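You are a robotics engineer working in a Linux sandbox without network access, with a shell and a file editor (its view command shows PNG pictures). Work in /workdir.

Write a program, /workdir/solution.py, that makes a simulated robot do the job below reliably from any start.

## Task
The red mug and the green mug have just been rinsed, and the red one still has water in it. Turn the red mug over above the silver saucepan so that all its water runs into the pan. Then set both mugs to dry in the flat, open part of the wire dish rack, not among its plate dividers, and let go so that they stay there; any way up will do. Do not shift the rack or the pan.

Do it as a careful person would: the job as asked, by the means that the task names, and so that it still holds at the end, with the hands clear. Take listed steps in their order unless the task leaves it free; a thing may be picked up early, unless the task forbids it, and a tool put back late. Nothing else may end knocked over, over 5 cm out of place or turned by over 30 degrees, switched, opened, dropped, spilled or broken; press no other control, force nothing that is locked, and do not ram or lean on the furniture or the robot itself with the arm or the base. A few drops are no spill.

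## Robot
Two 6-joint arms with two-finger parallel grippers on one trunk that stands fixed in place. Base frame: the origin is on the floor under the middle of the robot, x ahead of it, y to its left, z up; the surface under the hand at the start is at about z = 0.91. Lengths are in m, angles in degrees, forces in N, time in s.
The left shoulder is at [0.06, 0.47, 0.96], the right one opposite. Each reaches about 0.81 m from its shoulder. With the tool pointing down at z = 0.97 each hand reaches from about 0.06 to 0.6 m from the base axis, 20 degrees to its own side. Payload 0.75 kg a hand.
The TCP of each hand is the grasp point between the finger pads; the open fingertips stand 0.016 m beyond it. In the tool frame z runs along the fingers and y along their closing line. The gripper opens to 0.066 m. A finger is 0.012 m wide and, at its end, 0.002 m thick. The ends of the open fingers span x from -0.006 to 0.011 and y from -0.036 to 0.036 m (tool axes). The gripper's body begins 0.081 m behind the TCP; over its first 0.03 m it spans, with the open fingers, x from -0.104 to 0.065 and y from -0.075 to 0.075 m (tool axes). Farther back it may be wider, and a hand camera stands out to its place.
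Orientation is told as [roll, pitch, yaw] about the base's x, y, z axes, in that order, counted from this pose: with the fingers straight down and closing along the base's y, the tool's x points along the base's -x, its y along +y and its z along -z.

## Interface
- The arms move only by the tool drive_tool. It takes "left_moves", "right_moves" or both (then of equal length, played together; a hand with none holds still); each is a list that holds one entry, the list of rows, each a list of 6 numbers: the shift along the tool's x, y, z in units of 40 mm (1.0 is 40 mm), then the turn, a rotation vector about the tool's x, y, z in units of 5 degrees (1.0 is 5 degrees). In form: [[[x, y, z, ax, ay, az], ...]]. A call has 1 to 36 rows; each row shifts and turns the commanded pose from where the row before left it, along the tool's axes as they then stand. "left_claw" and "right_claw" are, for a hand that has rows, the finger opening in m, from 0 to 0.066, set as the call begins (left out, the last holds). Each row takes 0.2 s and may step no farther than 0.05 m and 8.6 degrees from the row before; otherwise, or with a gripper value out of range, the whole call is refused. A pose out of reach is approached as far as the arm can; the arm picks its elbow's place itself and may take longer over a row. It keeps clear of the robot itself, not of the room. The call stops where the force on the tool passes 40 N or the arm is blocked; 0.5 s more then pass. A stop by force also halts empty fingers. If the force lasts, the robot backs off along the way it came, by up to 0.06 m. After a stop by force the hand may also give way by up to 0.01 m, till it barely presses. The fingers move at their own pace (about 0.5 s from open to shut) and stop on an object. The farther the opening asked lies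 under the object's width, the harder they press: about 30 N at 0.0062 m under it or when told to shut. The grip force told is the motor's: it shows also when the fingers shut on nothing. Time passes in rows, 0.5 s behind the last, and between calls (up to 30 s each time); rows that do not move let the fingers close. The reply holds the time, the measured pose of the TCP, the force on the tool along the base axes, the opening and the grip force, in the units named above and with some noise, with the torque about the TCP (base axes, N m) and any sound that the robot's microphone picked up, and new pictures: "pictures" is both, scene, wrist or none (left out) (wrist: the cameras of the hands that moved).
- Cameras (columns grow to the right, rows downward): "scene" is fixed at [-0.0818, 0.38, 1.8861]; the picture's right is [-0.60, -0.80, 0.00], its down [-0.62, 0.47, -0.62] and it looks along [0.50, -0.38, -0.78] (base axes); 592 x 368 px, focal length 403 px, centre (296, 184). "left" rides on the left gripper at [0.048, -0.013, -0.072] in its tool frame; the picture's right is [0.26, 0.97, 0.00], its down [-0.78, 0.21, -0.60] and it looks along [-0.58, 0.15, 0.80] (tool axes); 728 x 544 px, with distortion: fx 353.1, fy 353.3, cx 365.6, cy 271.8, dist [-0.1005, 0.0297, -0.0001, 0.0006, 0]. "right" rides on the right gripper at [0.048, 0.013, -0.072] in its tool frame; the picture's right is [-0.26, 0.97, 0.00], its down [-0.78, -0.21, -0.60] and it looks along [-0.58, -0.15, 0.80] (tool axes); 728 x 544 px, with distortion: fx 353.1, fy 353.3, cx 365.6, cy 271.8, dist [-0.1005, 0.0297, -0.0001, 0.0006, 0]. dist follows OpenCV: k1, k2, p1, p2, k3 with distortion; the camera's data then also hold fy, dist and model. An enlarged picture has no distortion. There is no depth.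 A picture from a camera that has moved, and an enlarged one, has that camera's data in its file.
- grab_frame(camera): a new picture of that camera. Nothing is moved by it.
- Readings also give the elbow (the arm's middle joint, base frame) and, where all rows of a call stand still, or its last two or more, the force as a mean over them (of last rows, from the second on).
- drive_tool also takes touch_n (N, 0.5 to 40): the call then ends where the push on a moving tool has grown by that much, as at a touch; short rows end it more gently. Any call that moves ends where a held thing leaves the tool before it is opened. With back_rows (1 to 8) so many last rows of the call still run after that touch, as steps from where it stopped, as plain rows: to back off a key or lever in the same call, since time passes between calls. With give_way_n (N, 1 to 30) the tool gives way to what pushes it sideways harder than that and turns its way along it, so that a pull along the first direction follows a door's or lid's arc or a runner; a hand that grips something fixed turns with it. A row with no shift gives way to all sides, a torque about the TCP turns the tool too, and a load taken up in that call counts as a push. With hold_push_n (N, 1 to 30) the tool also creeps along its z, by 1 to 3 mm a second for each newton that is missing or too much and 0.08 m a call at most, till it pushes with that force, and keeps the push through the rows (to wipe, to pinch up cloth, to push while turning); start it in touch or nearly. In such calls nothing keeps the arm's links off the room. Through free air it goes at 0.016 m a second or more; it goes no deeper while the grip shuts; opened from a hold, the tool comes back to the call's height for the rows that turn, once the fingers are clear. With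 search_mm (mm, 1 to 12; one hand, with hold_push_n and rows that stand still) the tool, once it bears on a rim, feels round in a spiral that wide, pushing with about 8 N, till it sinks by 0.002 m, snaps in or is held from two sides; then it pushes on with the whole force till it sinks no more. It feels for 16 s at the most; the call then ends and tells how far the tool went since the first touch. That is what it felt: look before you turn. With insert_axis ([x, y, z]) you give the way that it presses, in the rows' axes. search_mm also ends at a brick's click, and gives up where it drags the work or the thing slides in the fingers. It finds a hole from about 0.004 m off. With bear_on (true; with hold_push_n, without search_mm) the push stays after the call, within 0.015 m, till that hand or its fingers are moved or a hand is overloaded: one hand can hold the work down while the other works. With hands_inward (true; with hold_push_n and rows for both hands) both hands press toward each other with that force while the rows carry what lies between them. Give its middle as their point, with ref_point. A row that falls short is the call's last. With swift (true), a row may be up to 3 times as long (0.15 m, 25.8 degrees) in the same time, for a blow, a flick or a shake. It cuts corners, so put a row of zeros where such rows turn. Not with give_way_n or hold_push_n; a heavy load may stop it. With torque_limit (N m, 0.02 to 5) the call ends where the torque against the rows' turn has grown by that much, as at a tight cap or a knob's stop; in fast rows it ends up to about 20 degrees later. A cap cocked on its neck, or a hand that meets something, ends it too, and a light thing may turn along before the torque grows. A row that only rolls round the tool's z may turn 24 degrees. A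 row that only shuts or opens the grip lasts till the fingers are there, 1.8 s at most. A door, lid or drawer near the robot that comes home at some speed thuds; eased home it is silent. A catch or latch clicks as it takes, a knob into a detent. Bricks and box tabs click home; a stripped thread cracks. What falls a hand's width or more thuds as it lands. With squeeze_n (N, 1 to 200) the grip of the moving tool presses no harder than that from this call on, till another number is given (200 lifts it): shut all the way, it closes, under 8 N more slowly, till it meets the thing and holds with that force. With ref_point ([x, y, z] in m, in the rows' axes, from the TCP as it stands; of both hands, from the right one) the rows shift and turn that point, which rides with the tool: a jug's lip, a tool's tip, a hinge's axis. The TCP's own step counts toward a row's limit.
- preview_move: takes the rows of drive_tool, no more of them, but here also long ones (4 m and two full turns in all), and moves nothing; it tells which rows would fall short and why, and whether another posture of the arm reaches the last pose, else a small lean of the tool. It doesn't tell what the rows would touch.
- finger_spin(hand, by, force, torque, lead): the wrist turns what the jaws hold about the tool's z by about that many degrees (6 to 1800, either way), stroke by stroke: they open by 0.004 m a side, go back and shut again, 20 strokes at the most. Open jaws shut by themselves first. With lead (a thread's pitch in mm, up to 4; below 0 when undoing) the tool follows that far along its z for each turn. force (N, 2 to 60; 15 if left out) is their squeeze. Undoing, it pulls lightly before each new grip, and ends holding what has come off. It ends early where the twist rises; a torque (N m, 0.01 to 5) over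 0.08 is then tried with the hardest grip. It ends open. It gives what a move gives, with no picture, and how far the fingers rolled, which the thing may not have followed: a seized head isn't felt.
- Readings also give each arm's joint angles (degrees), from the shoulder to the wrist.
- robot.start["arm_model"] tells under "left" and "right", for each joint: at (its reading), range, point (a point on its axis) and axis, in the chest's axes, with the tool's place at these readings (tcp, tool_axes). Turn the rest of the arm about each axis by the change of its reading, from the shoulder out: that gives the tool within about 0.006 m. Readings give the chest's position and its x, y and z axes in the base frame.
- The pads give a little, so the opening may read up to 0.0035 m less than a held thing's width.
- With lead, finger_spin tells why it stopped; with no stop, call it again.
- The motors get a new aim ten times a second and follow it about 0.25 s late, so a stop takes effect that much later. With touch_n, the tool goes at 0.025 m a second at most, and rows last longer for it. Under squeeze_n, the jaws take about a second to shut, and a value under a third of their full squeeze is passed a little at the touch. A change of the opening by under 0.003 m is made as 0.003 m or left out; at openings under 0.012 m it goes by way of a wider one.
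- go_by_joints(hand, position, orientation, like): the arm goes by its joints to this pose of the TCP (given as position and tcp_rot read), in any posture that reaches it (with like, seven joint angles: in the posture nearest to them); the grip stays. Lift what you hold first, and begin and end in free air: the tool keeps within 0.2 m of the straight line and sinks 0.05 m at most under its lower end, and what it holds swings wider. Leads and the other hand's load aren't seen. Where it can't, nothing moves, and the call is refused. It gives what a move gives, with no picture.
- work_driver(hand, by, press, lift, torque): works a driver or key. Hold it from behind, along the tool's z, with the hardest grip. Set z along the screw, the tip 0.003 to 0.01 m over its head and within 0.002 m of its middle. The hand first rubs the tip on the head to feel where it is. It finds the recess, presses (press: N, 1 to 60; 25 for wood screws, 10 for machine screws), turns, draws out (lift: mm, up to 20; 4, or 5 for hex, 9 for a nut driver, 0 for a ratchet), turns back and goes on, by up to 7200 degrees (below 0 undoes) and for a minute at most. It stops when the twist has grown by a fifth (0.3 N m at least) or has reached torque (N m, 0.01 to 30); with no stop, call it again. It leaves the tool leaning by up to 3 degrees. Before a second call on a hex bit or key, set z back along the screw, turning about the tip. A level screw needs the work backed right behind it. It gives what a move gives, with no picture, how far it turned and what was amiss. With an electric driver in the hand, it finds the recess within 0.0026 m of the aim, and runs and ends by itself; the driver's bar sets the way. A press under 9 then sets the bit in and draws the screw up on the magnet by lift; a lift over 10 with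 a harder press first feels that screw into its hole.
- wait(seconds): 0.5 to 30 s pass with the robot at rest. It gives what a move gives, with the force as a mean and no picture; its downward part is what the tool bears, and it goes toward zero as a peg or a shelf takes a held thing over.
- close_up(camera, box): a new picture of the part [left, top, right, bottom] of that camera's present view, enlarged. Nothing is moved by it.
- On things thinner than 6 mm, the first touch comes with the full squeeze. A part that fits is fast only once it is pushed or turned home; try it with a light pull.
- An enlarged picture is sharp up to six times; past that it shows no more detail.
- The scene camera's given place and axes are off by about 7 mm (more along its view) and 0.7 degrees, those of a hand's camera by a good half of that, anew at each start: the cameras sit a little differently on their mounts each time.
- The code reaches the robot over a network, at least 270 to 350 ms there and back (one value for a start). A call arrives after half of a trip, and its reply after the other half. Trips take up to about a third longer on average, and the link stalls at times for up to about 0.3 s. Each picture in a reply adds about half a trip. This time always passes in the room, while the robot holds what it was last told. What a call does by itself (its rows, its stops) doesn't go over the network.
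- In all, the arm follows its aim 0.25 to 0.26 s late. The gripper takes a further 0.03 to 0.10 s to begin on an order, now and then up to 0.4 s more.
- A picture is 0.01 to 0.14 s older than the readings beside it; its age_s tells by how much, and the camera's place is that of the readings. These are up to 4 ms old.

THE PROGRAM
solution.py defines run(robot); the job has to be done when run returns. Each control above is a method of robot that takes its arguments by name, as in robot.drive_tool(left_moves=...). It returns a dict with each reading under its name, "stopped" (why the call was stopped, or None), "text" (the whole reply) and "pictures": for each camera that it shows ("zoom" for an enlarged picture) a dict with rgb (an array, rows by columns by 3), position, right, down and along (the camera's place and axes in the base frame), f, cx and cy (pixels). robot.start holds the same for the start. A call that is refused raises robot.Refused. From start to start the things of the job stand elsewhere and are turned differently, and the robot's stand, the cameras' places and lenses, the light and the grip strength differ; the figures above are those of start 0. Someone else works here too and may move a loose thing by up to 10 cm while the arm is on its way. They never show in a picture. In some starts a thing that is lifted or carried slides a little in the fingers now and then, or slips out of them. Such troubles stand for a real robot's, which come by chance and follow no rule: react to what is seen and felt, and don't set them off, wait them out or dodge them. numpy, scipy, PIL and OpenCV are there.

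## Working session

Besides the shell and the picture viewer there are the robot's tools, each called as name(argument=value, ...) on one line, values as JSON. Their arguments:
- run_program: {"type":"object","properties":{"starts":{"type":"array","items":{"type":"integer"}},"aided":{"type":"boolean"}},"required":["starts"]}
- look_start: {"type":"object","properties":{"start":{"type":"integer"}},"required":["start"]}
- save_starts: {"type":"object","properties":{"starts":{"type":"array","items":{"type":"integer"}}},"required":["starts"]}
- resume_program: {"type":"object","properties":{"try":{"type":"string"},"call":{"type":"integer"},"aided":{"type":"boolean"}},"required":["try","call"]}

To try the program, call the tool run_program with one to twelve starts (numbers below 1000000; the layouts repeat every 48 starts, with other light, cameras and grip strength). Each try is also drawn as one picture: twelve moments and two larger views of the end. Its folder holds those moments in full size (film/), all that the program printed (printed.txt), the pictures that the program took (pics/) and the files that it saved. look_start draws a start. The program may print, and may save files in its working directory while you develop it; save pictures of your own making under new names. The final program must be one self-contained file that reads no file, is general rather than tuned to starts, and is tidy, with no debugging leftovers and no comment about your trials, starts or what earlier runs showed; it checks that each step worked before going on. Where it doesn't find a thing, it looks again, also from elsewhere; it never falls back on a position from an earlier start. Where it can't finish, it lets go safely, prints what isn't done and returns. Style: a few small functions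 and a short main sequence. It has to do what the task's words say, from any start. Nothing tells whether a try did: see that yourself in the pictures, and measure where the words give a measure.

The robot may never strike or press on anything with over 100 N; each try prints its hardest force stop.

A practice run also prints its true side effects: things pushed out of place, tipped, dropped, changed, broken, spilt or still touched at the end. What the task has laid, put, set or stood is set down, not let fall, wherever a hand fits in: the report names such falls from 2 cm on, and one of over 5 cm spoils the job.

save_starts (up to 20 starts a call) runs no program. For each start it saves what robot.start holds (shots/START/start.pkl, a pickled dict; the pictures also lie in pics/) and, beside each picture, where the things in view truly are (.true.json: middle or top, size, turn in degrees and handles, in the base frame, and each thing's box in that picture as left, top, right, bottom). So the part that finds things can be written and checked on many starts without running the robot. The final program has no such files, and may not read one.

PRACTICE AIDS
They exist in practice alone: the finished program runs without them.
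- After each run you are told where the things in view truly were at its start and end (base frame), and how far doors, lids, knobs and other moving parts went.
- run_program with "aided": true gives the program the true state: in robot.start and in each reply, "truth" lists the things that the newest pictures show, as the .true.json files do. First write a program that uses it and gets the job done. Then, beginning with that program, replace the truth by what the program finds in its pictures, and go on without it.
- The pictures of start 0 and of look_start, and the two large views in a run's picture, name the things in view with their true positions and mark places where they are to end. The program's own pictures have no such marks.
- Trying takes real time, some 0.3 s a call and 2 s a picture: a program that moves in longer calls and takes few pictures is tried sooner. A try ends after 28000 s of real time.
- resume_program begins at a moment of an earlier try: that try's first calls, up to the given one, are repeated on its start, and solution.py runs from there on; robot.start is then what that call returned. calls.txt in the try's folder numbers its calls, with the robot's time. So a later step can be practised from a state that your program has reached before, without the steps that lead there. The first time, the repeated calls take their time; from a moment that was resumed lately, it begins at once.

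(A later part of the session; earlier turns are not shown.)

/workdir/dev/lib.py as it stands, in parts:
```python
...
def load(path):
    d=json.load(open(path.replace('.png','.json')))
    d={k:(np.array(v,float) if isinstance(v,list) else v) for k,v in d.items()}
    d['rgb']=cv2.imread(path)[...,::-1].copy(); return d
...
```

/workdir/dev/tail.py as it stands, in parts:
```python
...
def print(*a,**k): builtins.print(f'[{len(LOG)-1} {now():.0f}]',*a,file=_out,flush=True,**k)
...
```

run_program(starts=[1208,1213,1214,1215,1216,1217,1218,1219,1220,1221,1222,1223], aided=true)

```text
start 1208: the program ran to its end; ended at 406 s after 149 calls; force stops 0; side effects: none; picture: runs/037_start1208/film.png
truly, at the start (base frame, m): mug middle [0.367, 0.05, 0.957], turned -104.0 degrees; saucepan middle [0.742, -0.18, 0.977], turned -5.0 degrees; dish rack top [0.738, 0.2, 0.934], turned 95.0 degrees; mug middle [0.392, 0.27, 0.957], turned 121.0 degrees; tumbler middle [0.6, -0.425, 0.956], turned -90.0 degrees; mug middle [0.61, -0.56, 0.957], turned -120.0 degrees; mug middle [0.43, -0.818, 0.957], turned -90.0 degrees
truly, at the end (base frame, m): mug middle [0.732, 0.194, 0.981], turned -55.0 degrees; saucepan middle [0.742, -0.18, 0.977], turned -5.0 degrees; mug middle [0.727, 0.328, 0.981], turned 44.0 degrees; mug middle [0.43, -0.818, 0.957], turned -90.0 degrees
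truly, parts that move: crockery cupboard drawer slides from 0 (shut) to 487 (open) mm: 0 at the start, 0 to 0 on the way, 0 at the end; spray bottle trigger turns from 0 (shut) to 20 (open) degrees: -0 at the start, -0 to -0 on the way, -0 at the end; kettle switch turns from 0 (shut) to 14 (open) degrees: 0 at the start, 0 to 0 on the way, 0 at the end; soap dispenser pump slides from 0 (shut) to 13 (open) mm: -0 at the start, -0 to -0 on the way, -0 at the end

start 1213: the program ran to its end; ended at 561 s after 201 calls; force stops 3, the hardest at 40 N; side effects: spilled 45 ml or g; something was spilt; picture: runs/037_start1213/film.png
truly, at the start (base frame, m): mug middle [0.338, 0.022, 0.957], turned 88.0 degrees; saucepan middle [0.69, -0.258, 0.977], turned 13.0 degrees; dish rack top [0.714, 0.125, 0.934], turned 94.0 degrees; mug middle [0.385, 0.207, 0.957], turned -93.0 degrees; tumbler middle [0.6, -0.475, 0.956], turned -90.0 degrees; mug middle [0.61, -0.61, 0.957], turned -120.0 degrees
truly, at the end (base frame, m): mug middle [0.692, 0.115, 0.981], turned -46.0 degrees; saucepan middle [0.69, -0.258, 0.977], turned 13.0 degrees; mug middle [0.71, 0.217, 0.981], turned -22.0 degrees; mug middle [0.43, -0.868, 0.957], turned -90.0 degrees
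truly, parts that move: soap dispenser pump slides from 0 (shut) to 13 (open) mm: -0 at the start, -0 to -0 on the way, -0 at the end

start 1214: the program ran to its end; ended at 460 s after 179 calls; force stops 10, the hardest at 40 N; side effects: none; picture: runs/037_start1214/film.png
truly, at the start (base frame, m): mug middle [0.381, -0.042, 0.957], turned -36.0 degrees; saucepan middle [0.462, -0.236, 0.977], turned 173.0 degrees; dish rack top [0.755, 0.188, 0.934], turned 85.0 degrees; mug middle [0.346, 0.198, 0.957], turned -17.0 degrees; tumbler middle [0.6, -0.475, 0.956], turned -90.0 degrees; mug middle [0.61, -0.61, 0.957], turned -120.0 degrees
truly, at the end (base frame, m): mug middle [0.752, 0.209, 0.981], turned -26.0 degrees; saucepan middle [0.462, -0.236, 0.977], turned 173.0 degrees; dish rack top [0.755, 0.188, 0.934], turned 85.0 degrees; mug middle [0.761, 0.312, 0.981], turned -53.0 degrees; mug middle [0.43, -0.868, 0.957], turned -90.0 degrees
truly, parts that move: soap dispenser pump slides from 0 (shut) to 13 (open) mm: -0 at the start, -0 to -0 on the way, -0 at the end

start 1215: the program ran to its end; ended at 434 s after 151 calls; force stops 0; side effects: none; picture: runs/037_start1215/film.png
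truly, at the start (base frame, m): mug middle [0.345, -0.137, 0.957], turned -91.0 degrees; saucepan middle [0.581, -0.306, 0.977], turned 7.0 degrees; dish rack top [0.684, 0.15, 0.934], turned 98.0 degrees; mug middle [0.281, 0.256, 0.957], turned 99.0 degrees; tumbler middle [0.55, -0.475, 0.956], turned -90.0 degrees; mug middle [0.56, -0.61, 0.957], turned -120.0 degrees; mug middle [0.38, -0.868, 0.957], turned -90.0 degrees
truly, at the end (base frame, m): mug middle [0.682, 0.132, 0.981], turned -80.0 degrees; saucepan middle [0.581, -0.306, 0.977], turned 7.0 degrees; mug middle [0.659, 0.302, 0.981], turned 41.0 degrees; mug middle [0.38, -0.868, 0.957], turned -90.0 degrees
truly, parts that move: dishwasher program dial turns from 0 (shut) to 240 (open) degrees: 0 at the start, 0 to 0 on the way, 0 at the end; crockery cupboard drawer slides from 0 (shut) to 487 (open) mm: 0 at the start, 0 to 0 on the way, 0 at the end; soap dispenser pump slides from 0 (shut) to 13 (open) mm: -0 at the start, -0 to -0 on the way, -0 at the end

start 1216: the program ran to its end; ended at 412 s after 156 calls; force stops 0; side effects: none; picture: runs/037_start1216/film.png
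truly, at the start (base frame, m): mug middle [0.387, -0.084, 0.957], turned -22.0 degrees; saucepan middle [0.652, -0.25, 0.977], turned 0.0 degrees; dish rack top [0.594, 0.099, 0.934], turned -91.0 degrees; mug middle [0.419, 0.21, 0.957], turned -155.0 degrees; tumbler middle [0.6, -0.475, 0.956], turned -90.0 degrees; mug middle [0.61, -0.61, 0.957], turned -120.0 degrees
truly, at the end (base frame, m): mug middle [0.604, 0.059, 0.981], turned 24.0 degrees; saucepan middle [0.652, -0.25, 0.977], turned 0.0 degrees; mug middle [0.599, 0.19, 0.981], turned -94.0 degrees

start 1217: the program ran to its end; ended at 508 s after 191 calls; force stops 8, the hardest at 40 N; side effects: none; picture: runs/037_start1217/film.png
truly, at the start (base frame, m): mug middle [0.347, -0.138, 0.957], turned -136.0 degrees; saucepan middle [0.638, -0.221, 0.977], turned 2.0 degrees; dish rack top [0.587, 0.15, 0.934], turned -90.0 degrees; mug middle [0.42, 0.243, 0.957], turned 64.0 degrees; tumbler middle [0.6, -0.425, 0.956], turned -90.0 degrees; mug middle [0.61, -0.56, 0.957], turned -120.0 degrees; mug middle [0.43, -0.818, 0.957], turned -90.0 degrees
truly, at the end (base frame, m): mug middle [0.584, 0.157, 0.981], turned -121.0 degrees; saucepan middle [0.638, -0.221, 0.977], turned 2.0 degrees; mug middle [0.597, 0.305, 0.981], turned 20.0 degrees; mug middle [0.43, -0.818, 0.957], turned -90.0 degrees
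truly, parts that move: spray bottle trigger turns from 0 (shut) to 20 (open) degrees: -0 at the start, -0 to -0 on the way, -0 at the end

start 1218: the program ran to its end; ended at 389 s after 147 calls; force stops 0; side effects: none; picture: runs/037_start1218/film.png
truly, at the start (base frame, m): mug middle [0.401, 0.042, 0.957], turned -46.0 degrees; saucepan middle [0.684, -0.167, 0.977], turned -7.0 degrees; dish rack top [0.739, 0.233, 0.934], turned 89.0 degrees; mug middle [0.336, 0.277, 0.957], turned -60.0 degrees; mug middle [0.43, -0.768, 0.957], turned -90.0 degrees; mug middle [0.61, -0.51, 0.957], turned -120.0 degrees; tumbler middle [0.6, -0.375, 0.956], turned -90.0 degrees; teapot lid middle [0.65, -0.724, 1.039], turned -90.0 degrees; crockery cupboard drawer middle [0.54, -0.545, 0.785], slid to 0.0 (shut 0.0, open 0.487)
truly, at the end (base frame, m): mug middle [0.749, 0.211, 0.981], turned -14.0 degrees; saucepan middle [0.684, -0.167, 0.977], turned -7.0 degrees; mug middle [0.739, 0.348, 0.981], turned 40.0 degrees; mug middle [0.43, -0.768, 0.957], turned -90.0 degrees
truly, parts that move: crockery cupboard drawer slides from 0 (shut) to 487 (open) mm: 0 at the start, 0 to 0 on the way, 0 at the end; kettle switch turns from 0 (shut) to 14 (open) degrees: 0 at the start, 0 to 0 on the way, 0 at the end; soap dispenser pump slides from 0 (shut) to 13 (open) mm: -0 at the start, -0 to -0 on the way, -0 at the end

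start 1219: the program ran to its end; ended at 418 s after 152 calls; force stops 0; side effects: none; picture: runs/037_start1219/film.png
truly, at the start (base frame, m): mug middle [0.347, -0.014, 0.957], turned -102.0 degrees; saucepan middle [0.608, -0.302, 0.977], turned 6.0 degrees; dish rack top [0.537, 0.1, 0.934], turned -90.0 degrees; mug middle [0.357, 0.246, 0.957], turned 43.0 degrees; tumbler middle [0.55, -0.475, 0.956], turned -90.0 degrees; mug middle [0.56, -0.61, 0.957], turned -120.0 degrees; mug middle [0.38, -0.868, 0.957], turned -90.0 degrees
truly, at the end (base frame, m): mug middle [0.534, 0.028, 0.981], turned -89.0 degrees; saucepan middle [0.608, -0.302, 0.977], turned 6.0 degrees; dish rack top [0.537, 0.1, 0.934], turned -90.0 degrees; mug middle [0.551, 0.208, 0.981], turned 52.0 degrees; mug middle [0.38, -0.868, 0.957], turned -90.0 degrees
truly, parts that move: spray bottle trigger turns from 0 (shut) to 20 (open) degrees: -0 at the start, -0 to -0 on the way, -0 at the end; crockery cupboard drawer slides from 0 (shut) to 487 (open) mm: 0 at the start, 0 to 0 on the way, 0 at the end

start 1220: the program ran to its end; ended at 398 s after 145 calls; force stops 0; side effects: none; picture: runs/037_start1220/film.png
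truly, at the start (base frame, m): mug middle [0.336, 0.005, 0.957], turned 4.0 degrees; saucepan middle [0.477, -0.212, 0.977], turned -176.0 degrees; dish rack top [0.679, 0.185, 0.934], turned 82.0 degrees; mug middle [0.292, 0.273, 0.957], turned -60.0 degrees; mug middle [0.56, -0.51, 0.957], turned -120.0 degrees; tumbler middle [0.55, -0.375, 0.956], turned -90.0 degrees; mug middle [0.38, -0.768, 0.957], turned -90.0 degrees; teapot lid middle [0.6, -0.724, 1.039], turned -90.0 degrees; teapot middle [0.6, -0.72, 0.969], turned -90.0 degrees; dish rack middle [0.597, 0.196, 0.973], turned 82.0 degrees
truly, at the end (base frame, m): mug middle [0.684, 0.189, 0.981], turned 10.0 degrees; saucepan middle [0.477, -0.212, 0.977], turned -176.0 degrees; mug middle [0.695, 0.297, 0.981], turned 28.0 degrees; mug middle [0.38, -0.768, 0.957], turned -90.0 degrees
truly, parts that move: soap dispenser pump slides from 0 (shut) to 13 (open) mm: -0 at the start, -0 to -0 on the way, -0 at the end

start 1221: the program ran to its end; ended at 401 s after 151 calls; force stops 0; side effects: none; picture: runs/037_start1221/film.png
truly, at the start (base frame, m): mug middle [0.396, -0.018, 0.957], turned 136.0 degrees; saucepan middle [0.566, -0.25, 0.977], turned -172.0 degrees; dish rack top [0.587, 0.15, 0.934], turned -90.0 degrees; mug middle [0.395, 0.13, 0.957], turned -166.0 degrees; tumbler middle [0.6, -0.425, 0.956], turned -90.0 degrees; mug middle [0.61, -0.56, 0.957], turned -120.0 degrees; mug middle [0.43, -0.818, 0.957], turned -90.0 degrees
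truly, at the end (base frame, m): mug middle [0.584, 0.143, 0.981], turned 123.0 degrees; saucepan middle [0.566, -0.25, 0.977], turned -172.0 degrees; dish rack top [0.587, 0.15, 0.934], turned -90.0 degrees; mug middle [0.595, 0.247, 0.981], turned -86.0 degrees; mug middle [0.43, -0.818, 0.957], turned -90.0 degrees

start 1222: the program ran to its end; ended at 395 s after 152 calls; force stops 0; side effects: none; picture: runs/037_start1222/film.png
truly, at the start (base frame, m): mug middle [0.386, -0.002, 0.957], turned -60.0 degrees; saucepan middle [0.655, -0.266, 0.977], turned -6.0 degrees; dish rack top [0.645, 0.202, 0.934], turned -89.0 degrees; mug middle [0.432, 0.264, 0.957], turned -117.0 degrees; tumbler middle [0.65, -0.425, 0.956], turned -90.0 degrees; mug middle [0.66, -0.56, 0.957], turned -120.0 degrees; mug middle [0.48, -0.818, 0.957], turned -90.0 degrees
truly, at the end (base frame, m): mug middle [0.655, 0.162, 0.981], turned -46.0 degrees; saucepan middle [0.655, -0.266, 0.977], turned -6.0 degrees; dish rack top [0.645, 0.202, 0.934], turned -89.0 degrees; mug middle [0.646, 0.292, 0.981], turned -56.0 degrees; mug middle [0.48, -0.818, 0.957], turned -90.0 degrees
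truly, parts that move: crockery cupboard drawer slides from 0 (shut) to 487 (open) mm: 0 at the start, 0 to 0 on the way, 0 at the end

start 1223: the program ran to its end; ended at 381 s after 143 calls; force stops 0; side effects: none; picture: runs/037_start1223/film.png
truly, at the start (base frame, m): mug middle [0.331, 0.009, 0.957], turned -175.0 degrees; saucepan middle [0.602, -0.15, 0.977], turned 0.0 degrees; dish rack top [0.542, 0.273, 0.934], turned -91.0 degrees; mug middle [0.298, 0.26, 0.957], turned 30.0 degrees; mug middle [0.56, -0.51, 0.957], turned -120.0 degrees; tumbler middle [0.55, -0.375, 0.956], turned -90.0 degrees; mug middle [0.38, -0.768, 0.957], turned -90.0 degrees; teapot lid middle [0.6, -0.724, 1.039], turned -90.0 degrees; teapot middle [0.6, -0.72, 0.969], turned -90.0 degrees; dish rack middle [0.625, 0.271, 0.973], turned -91.0 degrees; measuring jug middle [0.71, -0.46, 0.982], turned -110.0 degrees
truly, at the end (base frame, m): mug middle [0.548, 0.249, 0.981], turned -113.0 degrees; saucepan middle [0.602, -0.15, 0.977], turned 0.0 degrees; dish rack top [0.542, 0.273, 0.934], turned -91.0 degrees; mug middle [0.557, 0.399, 0.981], turned -44.0 degrees; mug middle [0.38, -0.768, 0.957], turned -90.0 degrees
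```

```bash
cd /workdir; grep -E "Setback|Not done|SOUND|STOP" runs/037_*/out.txt | cut -c6-220 | head -60; cut -c1-230 runs/037_start1213/out.txt | sed -n 5,75p
```

```text
037_start1213/out.txt:[33 114] STOP stopped in row 17 (right hand): the held thing left the tool; the commanded pose is now the measured one []
037_start1213/out.txt:[33 114] Setback: the mug is not in the fingers
037_start1213/out.txt:[51 165] STOP stopped in row 18 (right hand): the held thing left the tool; the commanded pose is now the measured one []
037_start1213/out.txt:[51 165] Setback: the mug is not in the fingers
037_start1213/out.txt:[71 218] STOP stopped in row 15 (right hand): the held thing left the tool; the commanded pose is now the measured one []
037_start1213/out.txt:[71 218] Setback: the mug is not in the fingers
037_start1213/out.txt:[74 230] Not done: the red mug has fallen over, and what it held is spilt
037_start1213/out.txt:[82 257] Setback: the green mug has been moved
037_start1213/out.txt:[138 417] STOP stopped in row 2 (left hand): the force on the tool passed its limit at 40 N (the readings are from after the stop); the commanded pose is now the measured one []
037_start1213/out.txt:[139 418] STOP stopped in row 2 (left hand): the force on the tool passed its limit at 40 N (the readings are from after the stop); the commanded pose is now the measured one []
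037_start1213/out.txt:[141 421] STOP stopped in row 1 (left hand): the force on the tool passed its limit at 40 N (the readings are from after the stop); the commanded pose is now the measured one []
037_start1213/out.txt:[158 453] STOP stopped in row 1 (left hand): the held thing left the tool; the commanded pose is now the measured one []
037_start1213/out.txt:[159 456] Setback: the mug is not in the fingers
037_start1214/out.txt:[142 382] STOP stopped in row 2 (left hand): the force on the tool passed its limit at 40 N (the readings are from after the stop); the commanded pose is now the measured one []
037_start1214/out.txt:[143 384] STOP stopped in row 8 (left hand): the force on the tool passed its limit at 40 N (the readings are from after the stop); the commanded pose is now the measured one []
037_start1214/out.txt:[144 387] STOP stopped in row 11 (left hand): the force on the tool passed its limit at 40 N (the readings are from after the stop); the commanded pose is now the measured one []
037_start1214/out.txt:[145 389] STOP stopped in row 8 (left hand): the force on the tool passed its limit at 40 N (the readings are from after the stop); the commanded pose is now the measured one []
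037_start1214/out.txt:[146 392] STOP stopped in row 11 (left hand): the force on the tool passed its limit at 40 N (the readings are from after the stop); the commanded pose is now the measured one []
037_start1214/out.txt:[147 396] STOP stopped in row 13 (left hand): the force on the tool passed its limit at 40 N (the readings are from after the stop); the commanded pose is now the measured one []
037_start1214/out.txt:[148 397] STOP stopped in row 3 (left hand): the force on the tool passed its limit at 40 N (the readings are from after the stop); the commanded pose is now the measured one []
037_start1214/out.txt:[149 398] STOP stopped in row 4 (left hand): the force on the tool passed its limit at 40 N (the readings are from after the stop); the commanded pose is now the measured one []
037_start1214/out.txt:[150 400] STOP stopped in row 4 (left hand): the force on the tool passed its limit at 40 N (the readings are from after the stop); the commanded pose is now the measured one []
037_start1214/out.txt:[151 402] STOP stopped in row 4 (left hand): the force on the tool passed its limit at 40 N (the readings are from after the stop); the commanded pose is now the measured one []
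037_start1214/out.txt:[152 405] Setback: stopped in row 13 (left hand): the force on the tool passed its limit at 40 N (the readings are from after the stop); the commanded pose is now the measured one
037_start1215/out.txt:[76 239] Setback: the green mug has been moved
037_start1217/out.txt:[78 234] Setback: the green mug has been moved
037_start1217/out.txt:[129 366] STOP stopped in row 13 (left hand): the held thing left the tool; the commanded pose is now the measured one []
037_start1217/out.txt:[129 366] Setback: the mug is not in the fingers
037_start1217/out.txt:[153 434] STOP stopped in row 18 (left hand): the force on the tool passed its limit at 40 N (the readings are from after the stop); the commanded pose is now the measured one []
037_start1217/out.txt:[154 435] STOP stopped in row 2 (left hand): the force on the tool passed its limit at 40 N (the readings are from after the stop); the commanded pose is now the measured one ['left hand out of
037_start1217/out.txt:[155 436] STOP stopped in row 2 (left hand): the force on the tool passed its limit at 40 N (the readings are from after the stop); the commanded pose is now the measured one ['left hand out of
037_start1217/out.txt:[156 438] STOP None ['left hand out of reach, approached as far as the arm can: row 1 (row 1: joint 3 at its end (1 is at the shoulder); short by 0.013 m and 5.0 degrees)']
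037_start1217/out.txt:[158 440] STOP stopped in row 2 (left hand): the force on the tool passed its limit at 40 N (the readings are from after the stop); the commanded pose is now the measured one ['left hand out of
037_start1217/out.txt:[159 442] STOP stopped in row 2 (left hand): the force on the tool passed its limit at 40 N (the readings are from after the stop); the commanded pose is now the measured one ['left hand out of
037_start1217/out.txt:[159 442] Setback: stopped in row 2 (left hand): the force on the tool passed its limit at 40 N (the readings are from after the stop); the commanded pose is now the measured one
037_start1217/out.txt:[160 445] STOP stopped in row 3 (left hand): the force on the tool passed its limit at 40 N (the readings are from after the stop); the commanded pose is now the measured one []
037_start1217/out.txt:[161 446] STOP stopped in row 3 (left hand): the force on the tool passed its limit at 40 N (the readings are from after the stop); the commanded pose is now the measured one []
037_start1217/out.txt:[162 447] STOP stopped in row 3 (left hand): the force on the tool passed its limit at 40 N (the readings are from after the stop); the commanded pose is now the measured one []
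037_start1219/out.txt:[77 237] Setback: the green mug has been moved
[13 37] align left [ -0. -11.  -3.] m=(703, 835) rack=0.65
[18 63] align right [ -5. -16.  -8.] m=(737, 941) rack=0.58
[21 79] locate red mug 0.11 (0.335 -0.006 0.910 h87 t0) T(0.337 0.003 0.909 h88 t0) tilt0 m=(105, 178)
[24 91] locate red mug 0.12 (0.331 0.002 0.910 h87 t0) T(0.337 0.003 0.909 h88 t0) tilt0 m=(91, 174)
[24 91] plan [1.4 2.6 1.6 2.1 4.4 1.5 2.7 3.2 8.2] [ 16.14  -0.46  29.01   0.     9.08  92.79  12.54 127.55  44.41   0.06] 1.05
[24 91] == pick_up right
[26 100]   confirm [-2.9  3.7  2.2] (0.332 0.002 0.912 h83 t3) m=(99, 168)
[28 104]   confirm [ 0.3 -1.4 -1. ] (0.333 0.001 0.911 h87 t3) m=(98, 150)
[30 106]   confirm [-0.4 -0.7 -2. ] (0.333 0.000 0.909 h87 t3) m=(74, 146)
[33 114] STOP stopped in row 17 (right hand): the held thing left the tool; the commanded pose is now the measured one []
[33 114] Setback: the mug is not in the fingers
[36 127] locate red mug 0.11 (0.409 -0.023 0.910 h86 t0) T(0.411 -0.015 0.909 h87 t0) tilt0 m=(100, 174)
[39 139] locate red mug 0.12 (0.406 -0.016 0.910 h85 t0) T(0.411 -0.015 0.909 h87 t0) tilt0 m=(110, 181)
[39 139] plan [1.6 2.6 1.6 1.1 6.7 1.5 2.7 1.4 2.7] [-13.43  -0.44  28.27   0.    10.1   81.5   21.82 142.81  60.     0.08] 1.21
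[39 139] == pick_up right
[42 148]   confirm [-2.5  1.5  2.5] (0.409 -0.018 0.913 h86 t2) m=(102, 167)
[44 151]   confirm [-0.1 -1.4 -1.5] (0.409 -0.019 0.911 h85 t3) m=(86, 149)
[46 154]   confirm [-0.  -1.3 -0.9] (0.409 -0.019 0.910 h85 t4) m=(74, 146)
[51 165] STOP stopped in row 18 (right hand): the held thing left the tool; the commanded pose is now the measured one []
[51 165] Setback: the mug is not in the fingers
[54 177] locate red mug 0.11 (0.445 -0.058 0.910 h93 t0) T(0.449 -0.048 0.911 h93 t0) tilt4 m=(77, 174)
[57 190] locate red mug 0.12 (0.444 -0.049 0.910 h91 t0) T(0.449 -0.048 0.911 h93 t0) tilt4 m=(108, 180)
[57 190] plan [1.6 2.6 1.6 3.7 1.8 1.6 2.7 2.  1.2] [ 15.48   0.33  34.45   0.     5.04 -85.91 -13.83 119.88  48.51   0.04] 1.57
[57 190] == pick_up right
[60 199]   confirm [-3.3  3.   5. ] (0.450 -0.051 0.915 h89 t6) m=(86, 167)
[65 207]   confirm [-0.3 -1.1 -1. ] (0.452 -0.051 0.915 h92 t7) m=(88, 153)
[68 210]   confirm [-0.8 -1.7 -0.3] (0.452 -0.053 0.915 h92 t8) m=(73, 152)
[71 218] STOP stopped in row 15 (right hand): the held thing left the tool; the commanded pose is now the measured one []
[71 218] Setback: the mug is not in the fingers
[74 230] locate red mug 0.11 (0.389 -0.025 0.949 h56 t90) T[0.361, 0.024, 0.941] yaw57.0 tilt89 mine [0.36  0.017 0.944] axis 146 m=(98, 166)
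[74 230] Not done: the red mug has fallen over, and what it held is spilt
[75 230] locate green mug 0.11 (0.385 0.215 0.910 h-93 t0) T(0.386 0.226 0.909 h-93 t0) tilt0 m=(150, 181)
[77 242] locate green mug 0.12 (0.386 0.216 0.910 h-91 t0) T(0.386 0.226 0.909 h-93 t0) tilt0 m=(111, 168)
[77 242] plan [1.8 1.4 1.1 2.7 6.9 3.  2.6 1.6 3.8] [-5.58  0.12 32.45  0.    0.62  0.09  0.   25.21  0.    8.73 22.39] 1.20
[77 242] == pick_up left
[79 252]   confirm [-1.2 -0.   0.3] (0.384 0.213 0.910 h-89 t1) m=(102, 153)
[82 257]   confirm None None m=(4, 145)
[82 257] Setback: the green mug has been moved
[84 264] locate green mug 0.11 (0.356 0.271 0.910 h-95 t0) T(0.357 0.282 0.909 h-96 t0) tilt0 m=(167, 184)
[86 274] locate green mug 0.12 (0.357 0.272 0.910 h-93 t0) T(0.357 0.282 0.909 h-96 t0) tilt0 m=(114, 176)
[86 274] plan [1.5 1.5 1.2 2.7 5.1 3.3 2.6 2.3 7.5] [-38.79   0.63  33.05   0.     0.54   0.08   0.    16.48   0.     9.18  23.07] 1.17
[86 274] == pick_up left
[88 285]   confirm [ 0.1  2.2 -2.1] (0.356 0.272 0.908 h-90 t1) m=(89, 146)
[90 289]   confirm [-0.6 -0.7 -0.7] (0.355 0.271 0.907 h-93 t1) m=(89, 145)
[92 291]   confirm [-0.6 -1.  -0.5] (0.355 0.269 0.907 h-93 t1) m=(78, 142)
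[96 301]   grasp slid 4.9 tip(lean 33 t 7.3 r 36.0 z 73.2) tip(lean 31 t 10.1 r 36.1 z 72.9) w 0.0056 (0.355 0.271 1.055 h-100 t3) T(0.358 0.286 1.058 h-102 t0) tilt1 m=(76, 157)
[96 301] plan [1.5 1.2 1.2 2.7] [ 0.09  0.01 19.57  0.   10.12 23.96] 1.13
[101 313] locate dish rack 0.11 (0.632 0.109 0.910 h94 t0) T(0.634 0.120 0.910 h94 t0) m=(955, 1132) rack=0.63
[102 313] locate saucepan 0.11 (0.610 -0.288 0.910 h14 t0) T(0.610 -0.277 0.910 h13 t0) pan=0.76 at=[ 0.61  -0.288]
[103 313] locate red mug 0.11 (0.389 -0.025 0.949 h56 t90) T[0.361, 0.024, 0.941] yaw57.0 tilt89 mine [0.36  0.017 0.944] axis 146 m=(100, 166)
[104 313]   grasp slid 6.7 tip(lean 31 t 10.1 r 36.1 z 72.9) tip(lean 28 t 8.5 r 35.3 z 71.2) w 0.005 (0.704 0.209 1.078 h-29 t27) T(0.685 0.230 1.077 h-31 t0) tilt22 m=(65, 159)
[104 313] == put_down left
[113 335]   lowered [ 0.1  1.8 -1.1] [ 1.9 -0.8  3.8] [23.9, -7.5, 14.0] (0.700 0.209 0.940 h-29 t11)
[118 351] locate green mug 0.11 (0.692 0.213 0.934 h-22 t0) T(0.692 0.224 0.933 h-22 t0) tilt0 m=(173, 189)
[119 351] locate red mug 0.11 (0.390 -0.024 0.949 h56 t90) T[0.361, 0.024, 0.941] yaw57.0 tilt89 mine [0.36  0.017 0.944] axis 146 m=(95, 164)
[122 366] locate red mug 0.12 (0.390 -0.028 0.949 h58 t90) T[0.361, 0.024, 0.941] yaw57.0 tilt89 mine [0.359 0.012 0.941] axis 148 m=(119, 135)
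[122 366] plan [1.1 0.8 0.7 2.7 2.3 2.2 2.7 2.1 7.5] [132.23  -0.18  42.     0.     7.98  -0.     0.01 -10.39   0.01   7.94  18.69] 2.43
[122 366] == pick_up left
[126 384]   confirm [-5.3 -9.2  3. ] (0.384 -0.034 0.950 h57 t89) m=(96, 169)
[129 388]   confirm [ 1.1  0.6 -1. ] (0.385 -0.033 0.949 h57 t89) m=(74, 147)
[131 390]   confirm [ 0.4  0.3 -0.5] (0.386 -0.032 0.947 h58 t88) m=(77, 148)
[135 399]   grasp slid 17.8 tip(lean 42 t 9.2 r -36.0 z 76.8) tip(lean 31 t 6.4 r -35.6 z 77.1) w 0.0048 (0.387 -0.031 1.026 h64 t81) T[0.359, 0.023, 1.025] yaw63.0 tilt82 mine [0.353 0.008 1.024] axis 149 m=(81, 159)
[135 399] plan [0.  0.8 0.2 2.7] [ 0.01  0.02 -2.57  0.01 11.96 24.76] 1.46
[138 417] STOP stopped in row 2 (left hand): the force on the tool passed its limit at 40 N (the readings are from after the stop); the commanded pose is now the measured one []
[139 418] STOP stopped in row 2 (left hand): the force on the tool passed its limit at 40 N (the readings are from after the stop); the commanded pose is now the measured one []
[141 421] STOP stopped in row 1 (left hand): the force on the tool passed its limit at 40 N (the readings are from after the stop); the commanded pose is now the measured one []
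[144 424] locate dish rack 0.11 (0.632 0.110 0.910 h94 t0) T(0.634 0.120 0.910 h94 t0) m=(886, 1132) rack=0.53
[145 424] locate saucepan 0.11 (0.610 -0.288 0.910 h14 t0) T(0.610 -0.277 0.910 h13 t0) pan=0.77 at=[ 0.61  -0.288]
[146 424] locate green mug 0.11 (0.692 0.213 0.934 h-22 t0) T(0.692 0.224 0.933 h-22 t0) tilt0 m=(159, 190)
[147 424]   grasp slid 16.7 tip(lean 31 t 6.4 r -35.6 z 77.1) tip(lean 28 t 6.0 r -35.0 z 83.8) w 0.0037 (0.683 0.117 1.095 h-57 t29) T(0.668 0.145 1.096 h-64 t0) tilt26 m=(74, 159)
[147 424] plan [ 0.2  0.8 -0.6  2.5] [  0.01   0.02 -16.07   0.    12.    24.64] 1.45
```

View /workdir/runs/037_start1213/film.png

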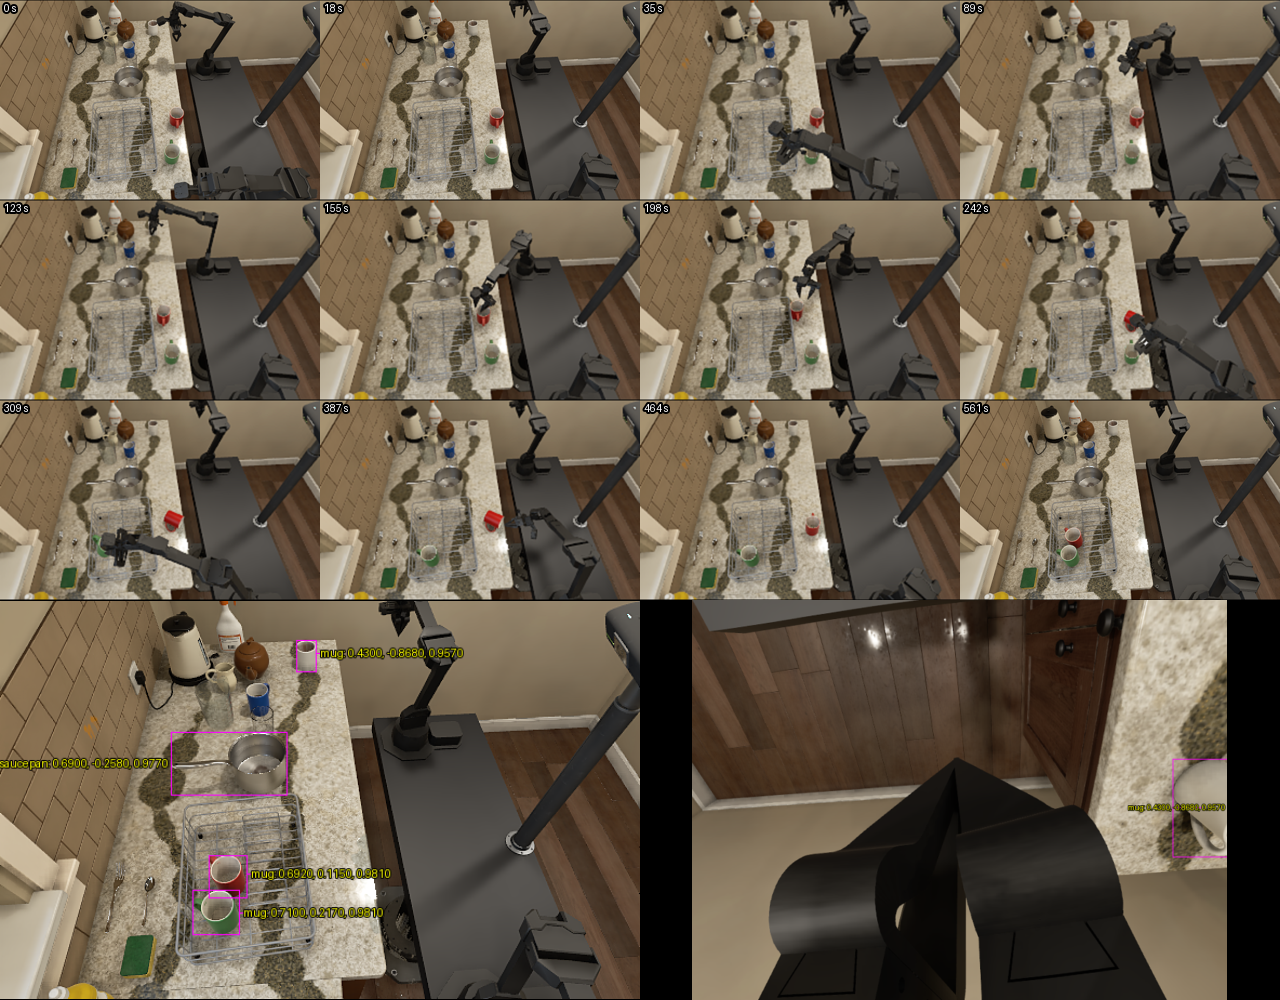

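```bash
cd /workdir; cat dev/l_slips.py; timeout 570 python3 dev/l_slips.py | cut -c1-200 | tail -70
```

```text
exec(open('/workdir/dev/lib.py').read())
import os
for d in sorted(glob.glob('runs/01[789]*')+glob.glob('runs/020*')+glob.glob('runs/02[5-9]*')+glob.glob('runs/0[3-9]*')):
    if not os.path.exists(d+'/log.pkl'): continue
    L=pickle.load(open(d+'/log.pkl','rb')); o=[]
    for i,(n,k,r) in enumerate(L):
        for s in ('left','right'):
            if k.get(s+'_claw')==0.0:
                w=[f"{r[s+'_gripper_width']*1000:.1f}/{r[s+'_gripper_force']:.0f}N"]; z0=r[s+'_position'][2]; t0=r['t']; last=r[s+'_gripper_width']
                for n2,k2,r2 in L[i+1:]:
                    if s+'_claw' in k2: break
                    if s+'_gripper_width' in r2 and n2=='drive_tool':
                        if abs(r2[s+'_gripper_width']-last)>0.0004: last=r2[s+'_gripper_width']; w.append(f"{last*1000:.1f}@{r2['t']-t0:.0f}")
                        if 'left the tool' in str(r2['stopped']) or last<0.0015: w.append(f"OUT(h{(r2[s+'_position'][2]-z0)*1000:.0f},t{r2['t']-t0:.1f})"); break
                o.append(s[0]+':'+' '.join(w))
    print(d[5:],' | '.join(o))
018_start9 r:5.4/31N | l:3.8/32N | l:5.4/31N 4.9@12
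019_start0 l:4.8/30N | l:0.0/24N OUT(h82,t6.5) | l:5.0/30N | l:5.3/30N | l:0.0/21N OUT(h22,t8.1) | l:5.0/31N
019_start16 l:4.1/34N | l:0.0/26N OUT(h40,t8.0)
019_start2 l:5.5/33N | l:0.0/26N OUT(h-7,t8.1)
019_start21 l:5.2/31N | l:0.0/22N OUT(h55,t8.1)
019_start23 l:4.6/32N | l:0.0/25N OUT(h2,t7.4)
019_start26 l:4.9/31N | l:0.0/24N OUT(h59,t8.0)
019_start29 l:5.2/31N | l:0.0/22N OUT(h31,t8.0) | l:5.2/31N | l:5.1/31N | l:0.0/22N OUT(h58,t8.0) | r:8.0/31N 5.4@4 | l:5.2/31N
019_start7 l:5.8/34N | l:0.0/24N OUT(h45,t8.1)
020_start1009 r:6.6/33N 5.9@6 5.5@13 4.7@23 | l:5.1/33N 4.7@27
020_start1011 r:5.6/24N 5.2@49 5.6@77 | l:4.8/22N
020_start1013 r:5.4/26N | l:4.9/26N | l:4.3/26N
020_start1018 r:5.2/32N 4.7@88 4.2@197
020_start1020 r:4.6/20N 3.7@50 | l:4.7/20N
020_start1022 r:5.7/33N 5.1@47 | l:6.9/33N | l:6.9/33N
020_start1027 r:4.5/34N | l:3.5/33N 4.0@29
020_start1033 r:5.3/29N 4.9@51 | l:4.6/29N | l:4.9/29N 5.3@11 4.9@29
020_start1039 r:5.0/33N 4.6@23 3.8@58 | l:3.6/33N | l:5.5/33N 0.0@4 OUT(h70,t3.8) | l:5.5/33N
020_start1041 r:6.1/33N 5.3@46 4.8@84 | l:3.6/33N | l:4.0/33N 0.0@4 OUT(h78,t4.3)
020_start1048 r:3.8/30N 0.0@3 OUT(h46,t3.2) | r:4.2/31N 3.5@41 | l:3.8/30N | l:4.9/30N
020_start1054 r:5.3/26N 4.6@95 5.0@116 4.6@131 4.0@282
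025_start1108 r:6.2/32N 5.7@6 5.3@30 4.2@54 | l:4.4/34N 0.0@6 OUT(h128,t5.5) | l:5.1/33N 3.7@4 | l:4.6/33N
025_start1110 r:5.6/31N 5.2@33 4.8@47 | l:5.2/32N 4.8@26 | l:5.6/31N 5.2@6
025_start1112 r:5.3/28N 4.8@51 | l:5.3/28N | l:5.0/7N 4.6@6
025_start1114 r:5.3/29N 4.8@6 4.3@29 | l:4.8/29N 3.4@6 0.0@12 OUT(h151,t11.7) | r:5.0/29N | l:6.0/28N 4.8@12 4.3@26 | l:6.0/28N 5.3@23
025_start1115 r:6.3/32N 5.9@50 | l:5.2/33N | l:5.5/32N
025_start1117 r:6.5/20N 0.0@5 OUT(h90,t5.0) | l:6.0/20N 5.5@6 4.4@14
025_start1119 r:4.9/27N 4.2@72 | l:3.6/27N | l:4.8/27N 4.3@49
025_start1121 r:4.8/33N | l:3.7/33N | l:6.5/33N
025_start1122 r:5.2/25N | l:5.2/26N | l:6.2/25N
025_start1124 r:5.2/31N 4.6@13 | l:5.4/31N 4.3@14 3.5@28 | l:5.3/31N
025_start1128 r:6.3/34N 5.9@6 | l:4.1/34N | l:5.2/33N
025_start1150 r:6.1/33N 5.4@12 | r:5.4/33N 0.0@5 OUT(h99,t5.0) | l:5.8/33N 5.1@6
026_start1039 l:4.3/33N 3.6@6 | l:4.1/33N 3.6@21
026_start1041 r:6.7/33N 6.3@6 5.7@15 | l:5.3/33N 4.2@21 | r:6.3/33N 5.9@21
026_start1048 r:4.9/30N 5.3@29 | l:7.0/30N 4.9@6 | r:4.2/30N | l:5.9/30N 3.5@6
026_start1108 r:6.4/33N 5.9@17 | l:4.6/33N | r:5.3/33N 3.7@6 | l:4.0/33N 4.4@32
026_start1117 r:6.5/20N 6.0@6 4.9@15 3.6@21 | l:6.0/20N 4.7@15 | r:6.5/20N 5.7@6 | l:5.5/20N 0.0@6 OUT(h117,t5.6)
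026_start1150 r:5.8/33N 9.3@6 0.0@8 OUT(h144,t7.7) | l:5.1/33N 3.5@6 4.2@22 3.5@25
027_start1039 l:13.2/33N 9.1@6 8.6@18 | l:13.4/34N 9.8@6 11.5@19 12.2@20 | l:11.8/33N 9.6@6 | l:12.0/33N 9.8@6 | l:12.2/32N 9.8@6
027_start1108 l:0.0/26N | l:10.6/33N 0.0@6 OUT(h115,t5.6)
027_start1117 l:12.2/20N 10.1@6 11.7@18 12.2@20 | l:0.0/15N | l:11.7/20N 9.9@6 | l:0.0/16N | l:13.0/20N 9.9@6 10.7@17 12.5@19
027_start1150 l:13.4/33N 0.0@5 OUT(h78,t5.0)
028_start1114 r:6.0/29N | r:6.0/29N | r:6.5/29N 7.0@52 | l:6.0/29N 5.0@12 4.3@25 | l:6.2/29N 5.8@38
029_start1150 
030_start1150 l:7.0/33N 6.1@5 6.7@33 | r:5.8/33N 5.1@4 4.2@58 3.5@60
031_start1200 r:6.4/30N | r:6.5/30N 5.2@6 4.8@12 | l:4.2/30N | l:5.0/30N
031_start1201 r:6.0/33N 5.4@6 4.7@28 | l:5.0/33N | l:4.2/32N
031_start1202 r:7.0/33N 5.6@47 5.1@50 | l:5.6/33N 0.0@4 OUT(h62,t3.6) | l:4.6/33N | l:5.8/33N
031_start1203 r:5.7/20N 6.1@50 5.3@53 5.7@83 | l:4.2/21N
031_start1204 r:5.0/32N | l:5.6/33N 5.0@33 | l:7.4/33N
031_start1205 r:4.7/33N | l:5.5/34N | l:4.3/33N 4.7@34
031_start1206 r:5.3/33N 4.4@13 3.7@36 | l:6.0/33N 5.3@26 | l:4.6/33N
031_start1207 r:6.0/28N 0.0@4 OUT(h55,t3.7) | r:6.2/27N 5.8@53 | l:5.0/27N | l:4.8/27N 4.2@20
031_start1208 r:6.8/24N 6.1@26 | l:7.6/24N
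031_start1209 r:4.9/33N 4.2@59 4.6@83 | l:4.2/33N | l:5.9/33N
031_start1210 r:7.2/33N 6.7@32 | r:5.3/33N 4.8@34 | l:5.8/33N 5.3@6 | l:6.0/33N 5.0@6 | l:6.2/33N
031_start1211 r:6.3/31N 5.3@48 | l:3.9/31N | l:5.8/30N
037_start1208 r:6.5/24N 5.8@6 5.0@54 | l:7.6/24N 7.2@30 | l:6.1/24N 5.4@6 5.0@31
037_start1213 r:4.6/23N 0.0@5 OUT(h86,t4.7) | r:6.1/23N 0.0@5 OUT(h97,t4.8) | r:6.7/23N 0.0@4 OUT(h67,t4.3) | l:5.4/23N 5.0@14 | l:6.1/23N 4.8@4 4.3@14 3.9@22 3.4@43 0.0@59 OUT(h69,t58.8) | l:6.5/23N 
037_start1214 r:5.3/30N | l:5.9/30N 6.3@47 | l:5.3/29N
037_start1215 r:4.8/33N | l:4.1/33N | l:4.4/33N
037_start1216 r:5.0/29N 4.6@66 | l:4.8/30N | l:7.2/29N 6.7@13
037_start1217 r:5.6/33N 5.2@29 4.4@50 3.6@74 4.0@79 4.4@80 | l:4.6/33N 4.2@6 | l:5.0/33N 0.0@4 OUT(h74,t4.0) | l:6.8/33N 6.2@4 4.8@11 4.0@28
037_start1218 r:4.7/30N 4.2@62 | l:6.3/31N 4.9@6 | l:6.8/31N 6.3@32
037_start1219 r:6.0/21N 5.3@16 4.6@52 | l:5.6/21N 5.0@6 4.5@11 3.9@26 | l:6.1/21N 5.1@29
037_start1220 r:4.4/33N | l:5.1/33N | l:6.5/33N
037_start1221 r:4.8/33N | l:4.8/33N 4.1@6 3.7@27 | l:5.2/33N 4.4@6
037_start1222 r:5.2/33N | l:4.3/33N | l:6.7/33N
037_start1223 r:6.4/26N 6.0@25 5.4@29 5.0@50 | l:4.8/26N | l:4.2/26N
```

```bash
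cd /workdir; python3 - <<'EOF'
import pickle
L=pickle.load(open('runs/037_start1213/log.pkl','rb'))
for i in (31,32,33,49,50,51,69,70,71,94,95):
    n,k,r=L[i]; s='right' if i<80 else 'left'
    print(i,n,len(k.get(s+'_moves',[[]])[0]),r['t'],r[s+'_position'],r[s+'_tcp_rot'],r[s+'_wrist_force'],r[s+'_gripper_width'],r[s+'_gripper_force'])
print(L[33][2]['text'][:1500])
EOF
```

```text
31 drive_tool 2 107.8 [0.374, 0.0035, 1.0035] [-0.3, -31.3, 75.8] [2.9, 3.0, 7.5] 0.042 0.1
32 drive_tool 5 109.8 [0.3738, 0.0045, 1.0025] [-0.5, -31.4, 76.0] [2.4, 2.7, 9.4] 0.0046 23.4
33 drive_tool 24 114.5 [0.3687, -0.0025, 1.0886] [-2.3, -37.4, 77.3] [1.6, 2.5, 1.5] 0.0 17.9
49 drive_tool 2 157.9 [0.4345, -0.0368, 1.0033] [1.7, -31.0, 38.1] [-13.5, -15.8, -4.6] 0.0423 0.0
50 drive_tool 5 160.0 [0.4338, -0.036, 1.0038] [2.0, -31.0, 38.1] [-9.5, -9.9, -0.6] 0.0061 22.8
51 drive_tool 24 164.8 [0.4297, -0.0455, 1.1011] [4.4, -39.0, 36.4] [1.0, -1.1, 0.0] 0.0 17.7
69 drive_tool 2 211.8 [0.4155, -0.024, 1.0076] [-6.4, -39.9, 66.8] [2.1, 1.6, 7.3] 0.0421 0.1
70 drive_tool 5 213.8 [0.4141, -0.0231, 1.0069] [-6.2, -40.0, 66.5] [2.7, 3.2, 8.1] 0.0067 23.1
71 drive_tool 24 218.1 [0.4123, -0.0269, 1.0737] [-7.9, -42.1, 68.2] [4.6, 6.2, 5.4] 0.0 15.2
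94 drive_tool 5 294.8 [0.3894, 0.2931, 0.9982] [-0.1, -34.2, -71.3] [2.2, 1.3, 7.4] 0.0054 23.3
95 drive_tool 24 300.6 [0.3919, 0.2933, 1.1451] [-0.7, -33.7, -71.4] [-8.2, 1.0, -12.5] 0.0056 23.6
t: 114.5
left_position: [0.1009, 0.708, 1.1581]
left_tcp_rot: [-0.6, 1.4, 80.0]
left_wrist_force: [0.4, 4.3, 6.2]
left_torque: [-0.36, 0.11, -0.05]
left_gripper_width: 0.042
left_gripper_force: 0.1
left_joint angles: [-80.7, -18.5, 0.0, 90.1, 0.6, 109.7, -0.5]
left_elbow: [0.054, 0.4321, 1.2631]
right_position: [0.3687, -0.0025, 1.0886]
right_tcp_rot: [-2.3, -37.4, 77.3]
right_wrist_force: [1.6, 2.5, 1.5]
right_torque: [-0.23, -0.01, 0.02]
right_gripper_width: 0.0
right_gripper_force: 17.9
right_joint angles: [52.0, 17.3, 0.0, 69.2, 15.1, 59.0, -28.3]
right_elbow: [0.1499, -0.355, 1.2291]
right joints allow a turn about the tool's z of: [200.0, -140.0]
chest position: [0.0, -0.0, 0.9601]
chest axes: [[1.0, 0.0, 0.0], [0.0, 1.0, 0.0], [0.0, 0.0, 1.0]]
stopped in row 17 (right hand): the held thing left the tool; the commanded pose is now the measured one
```

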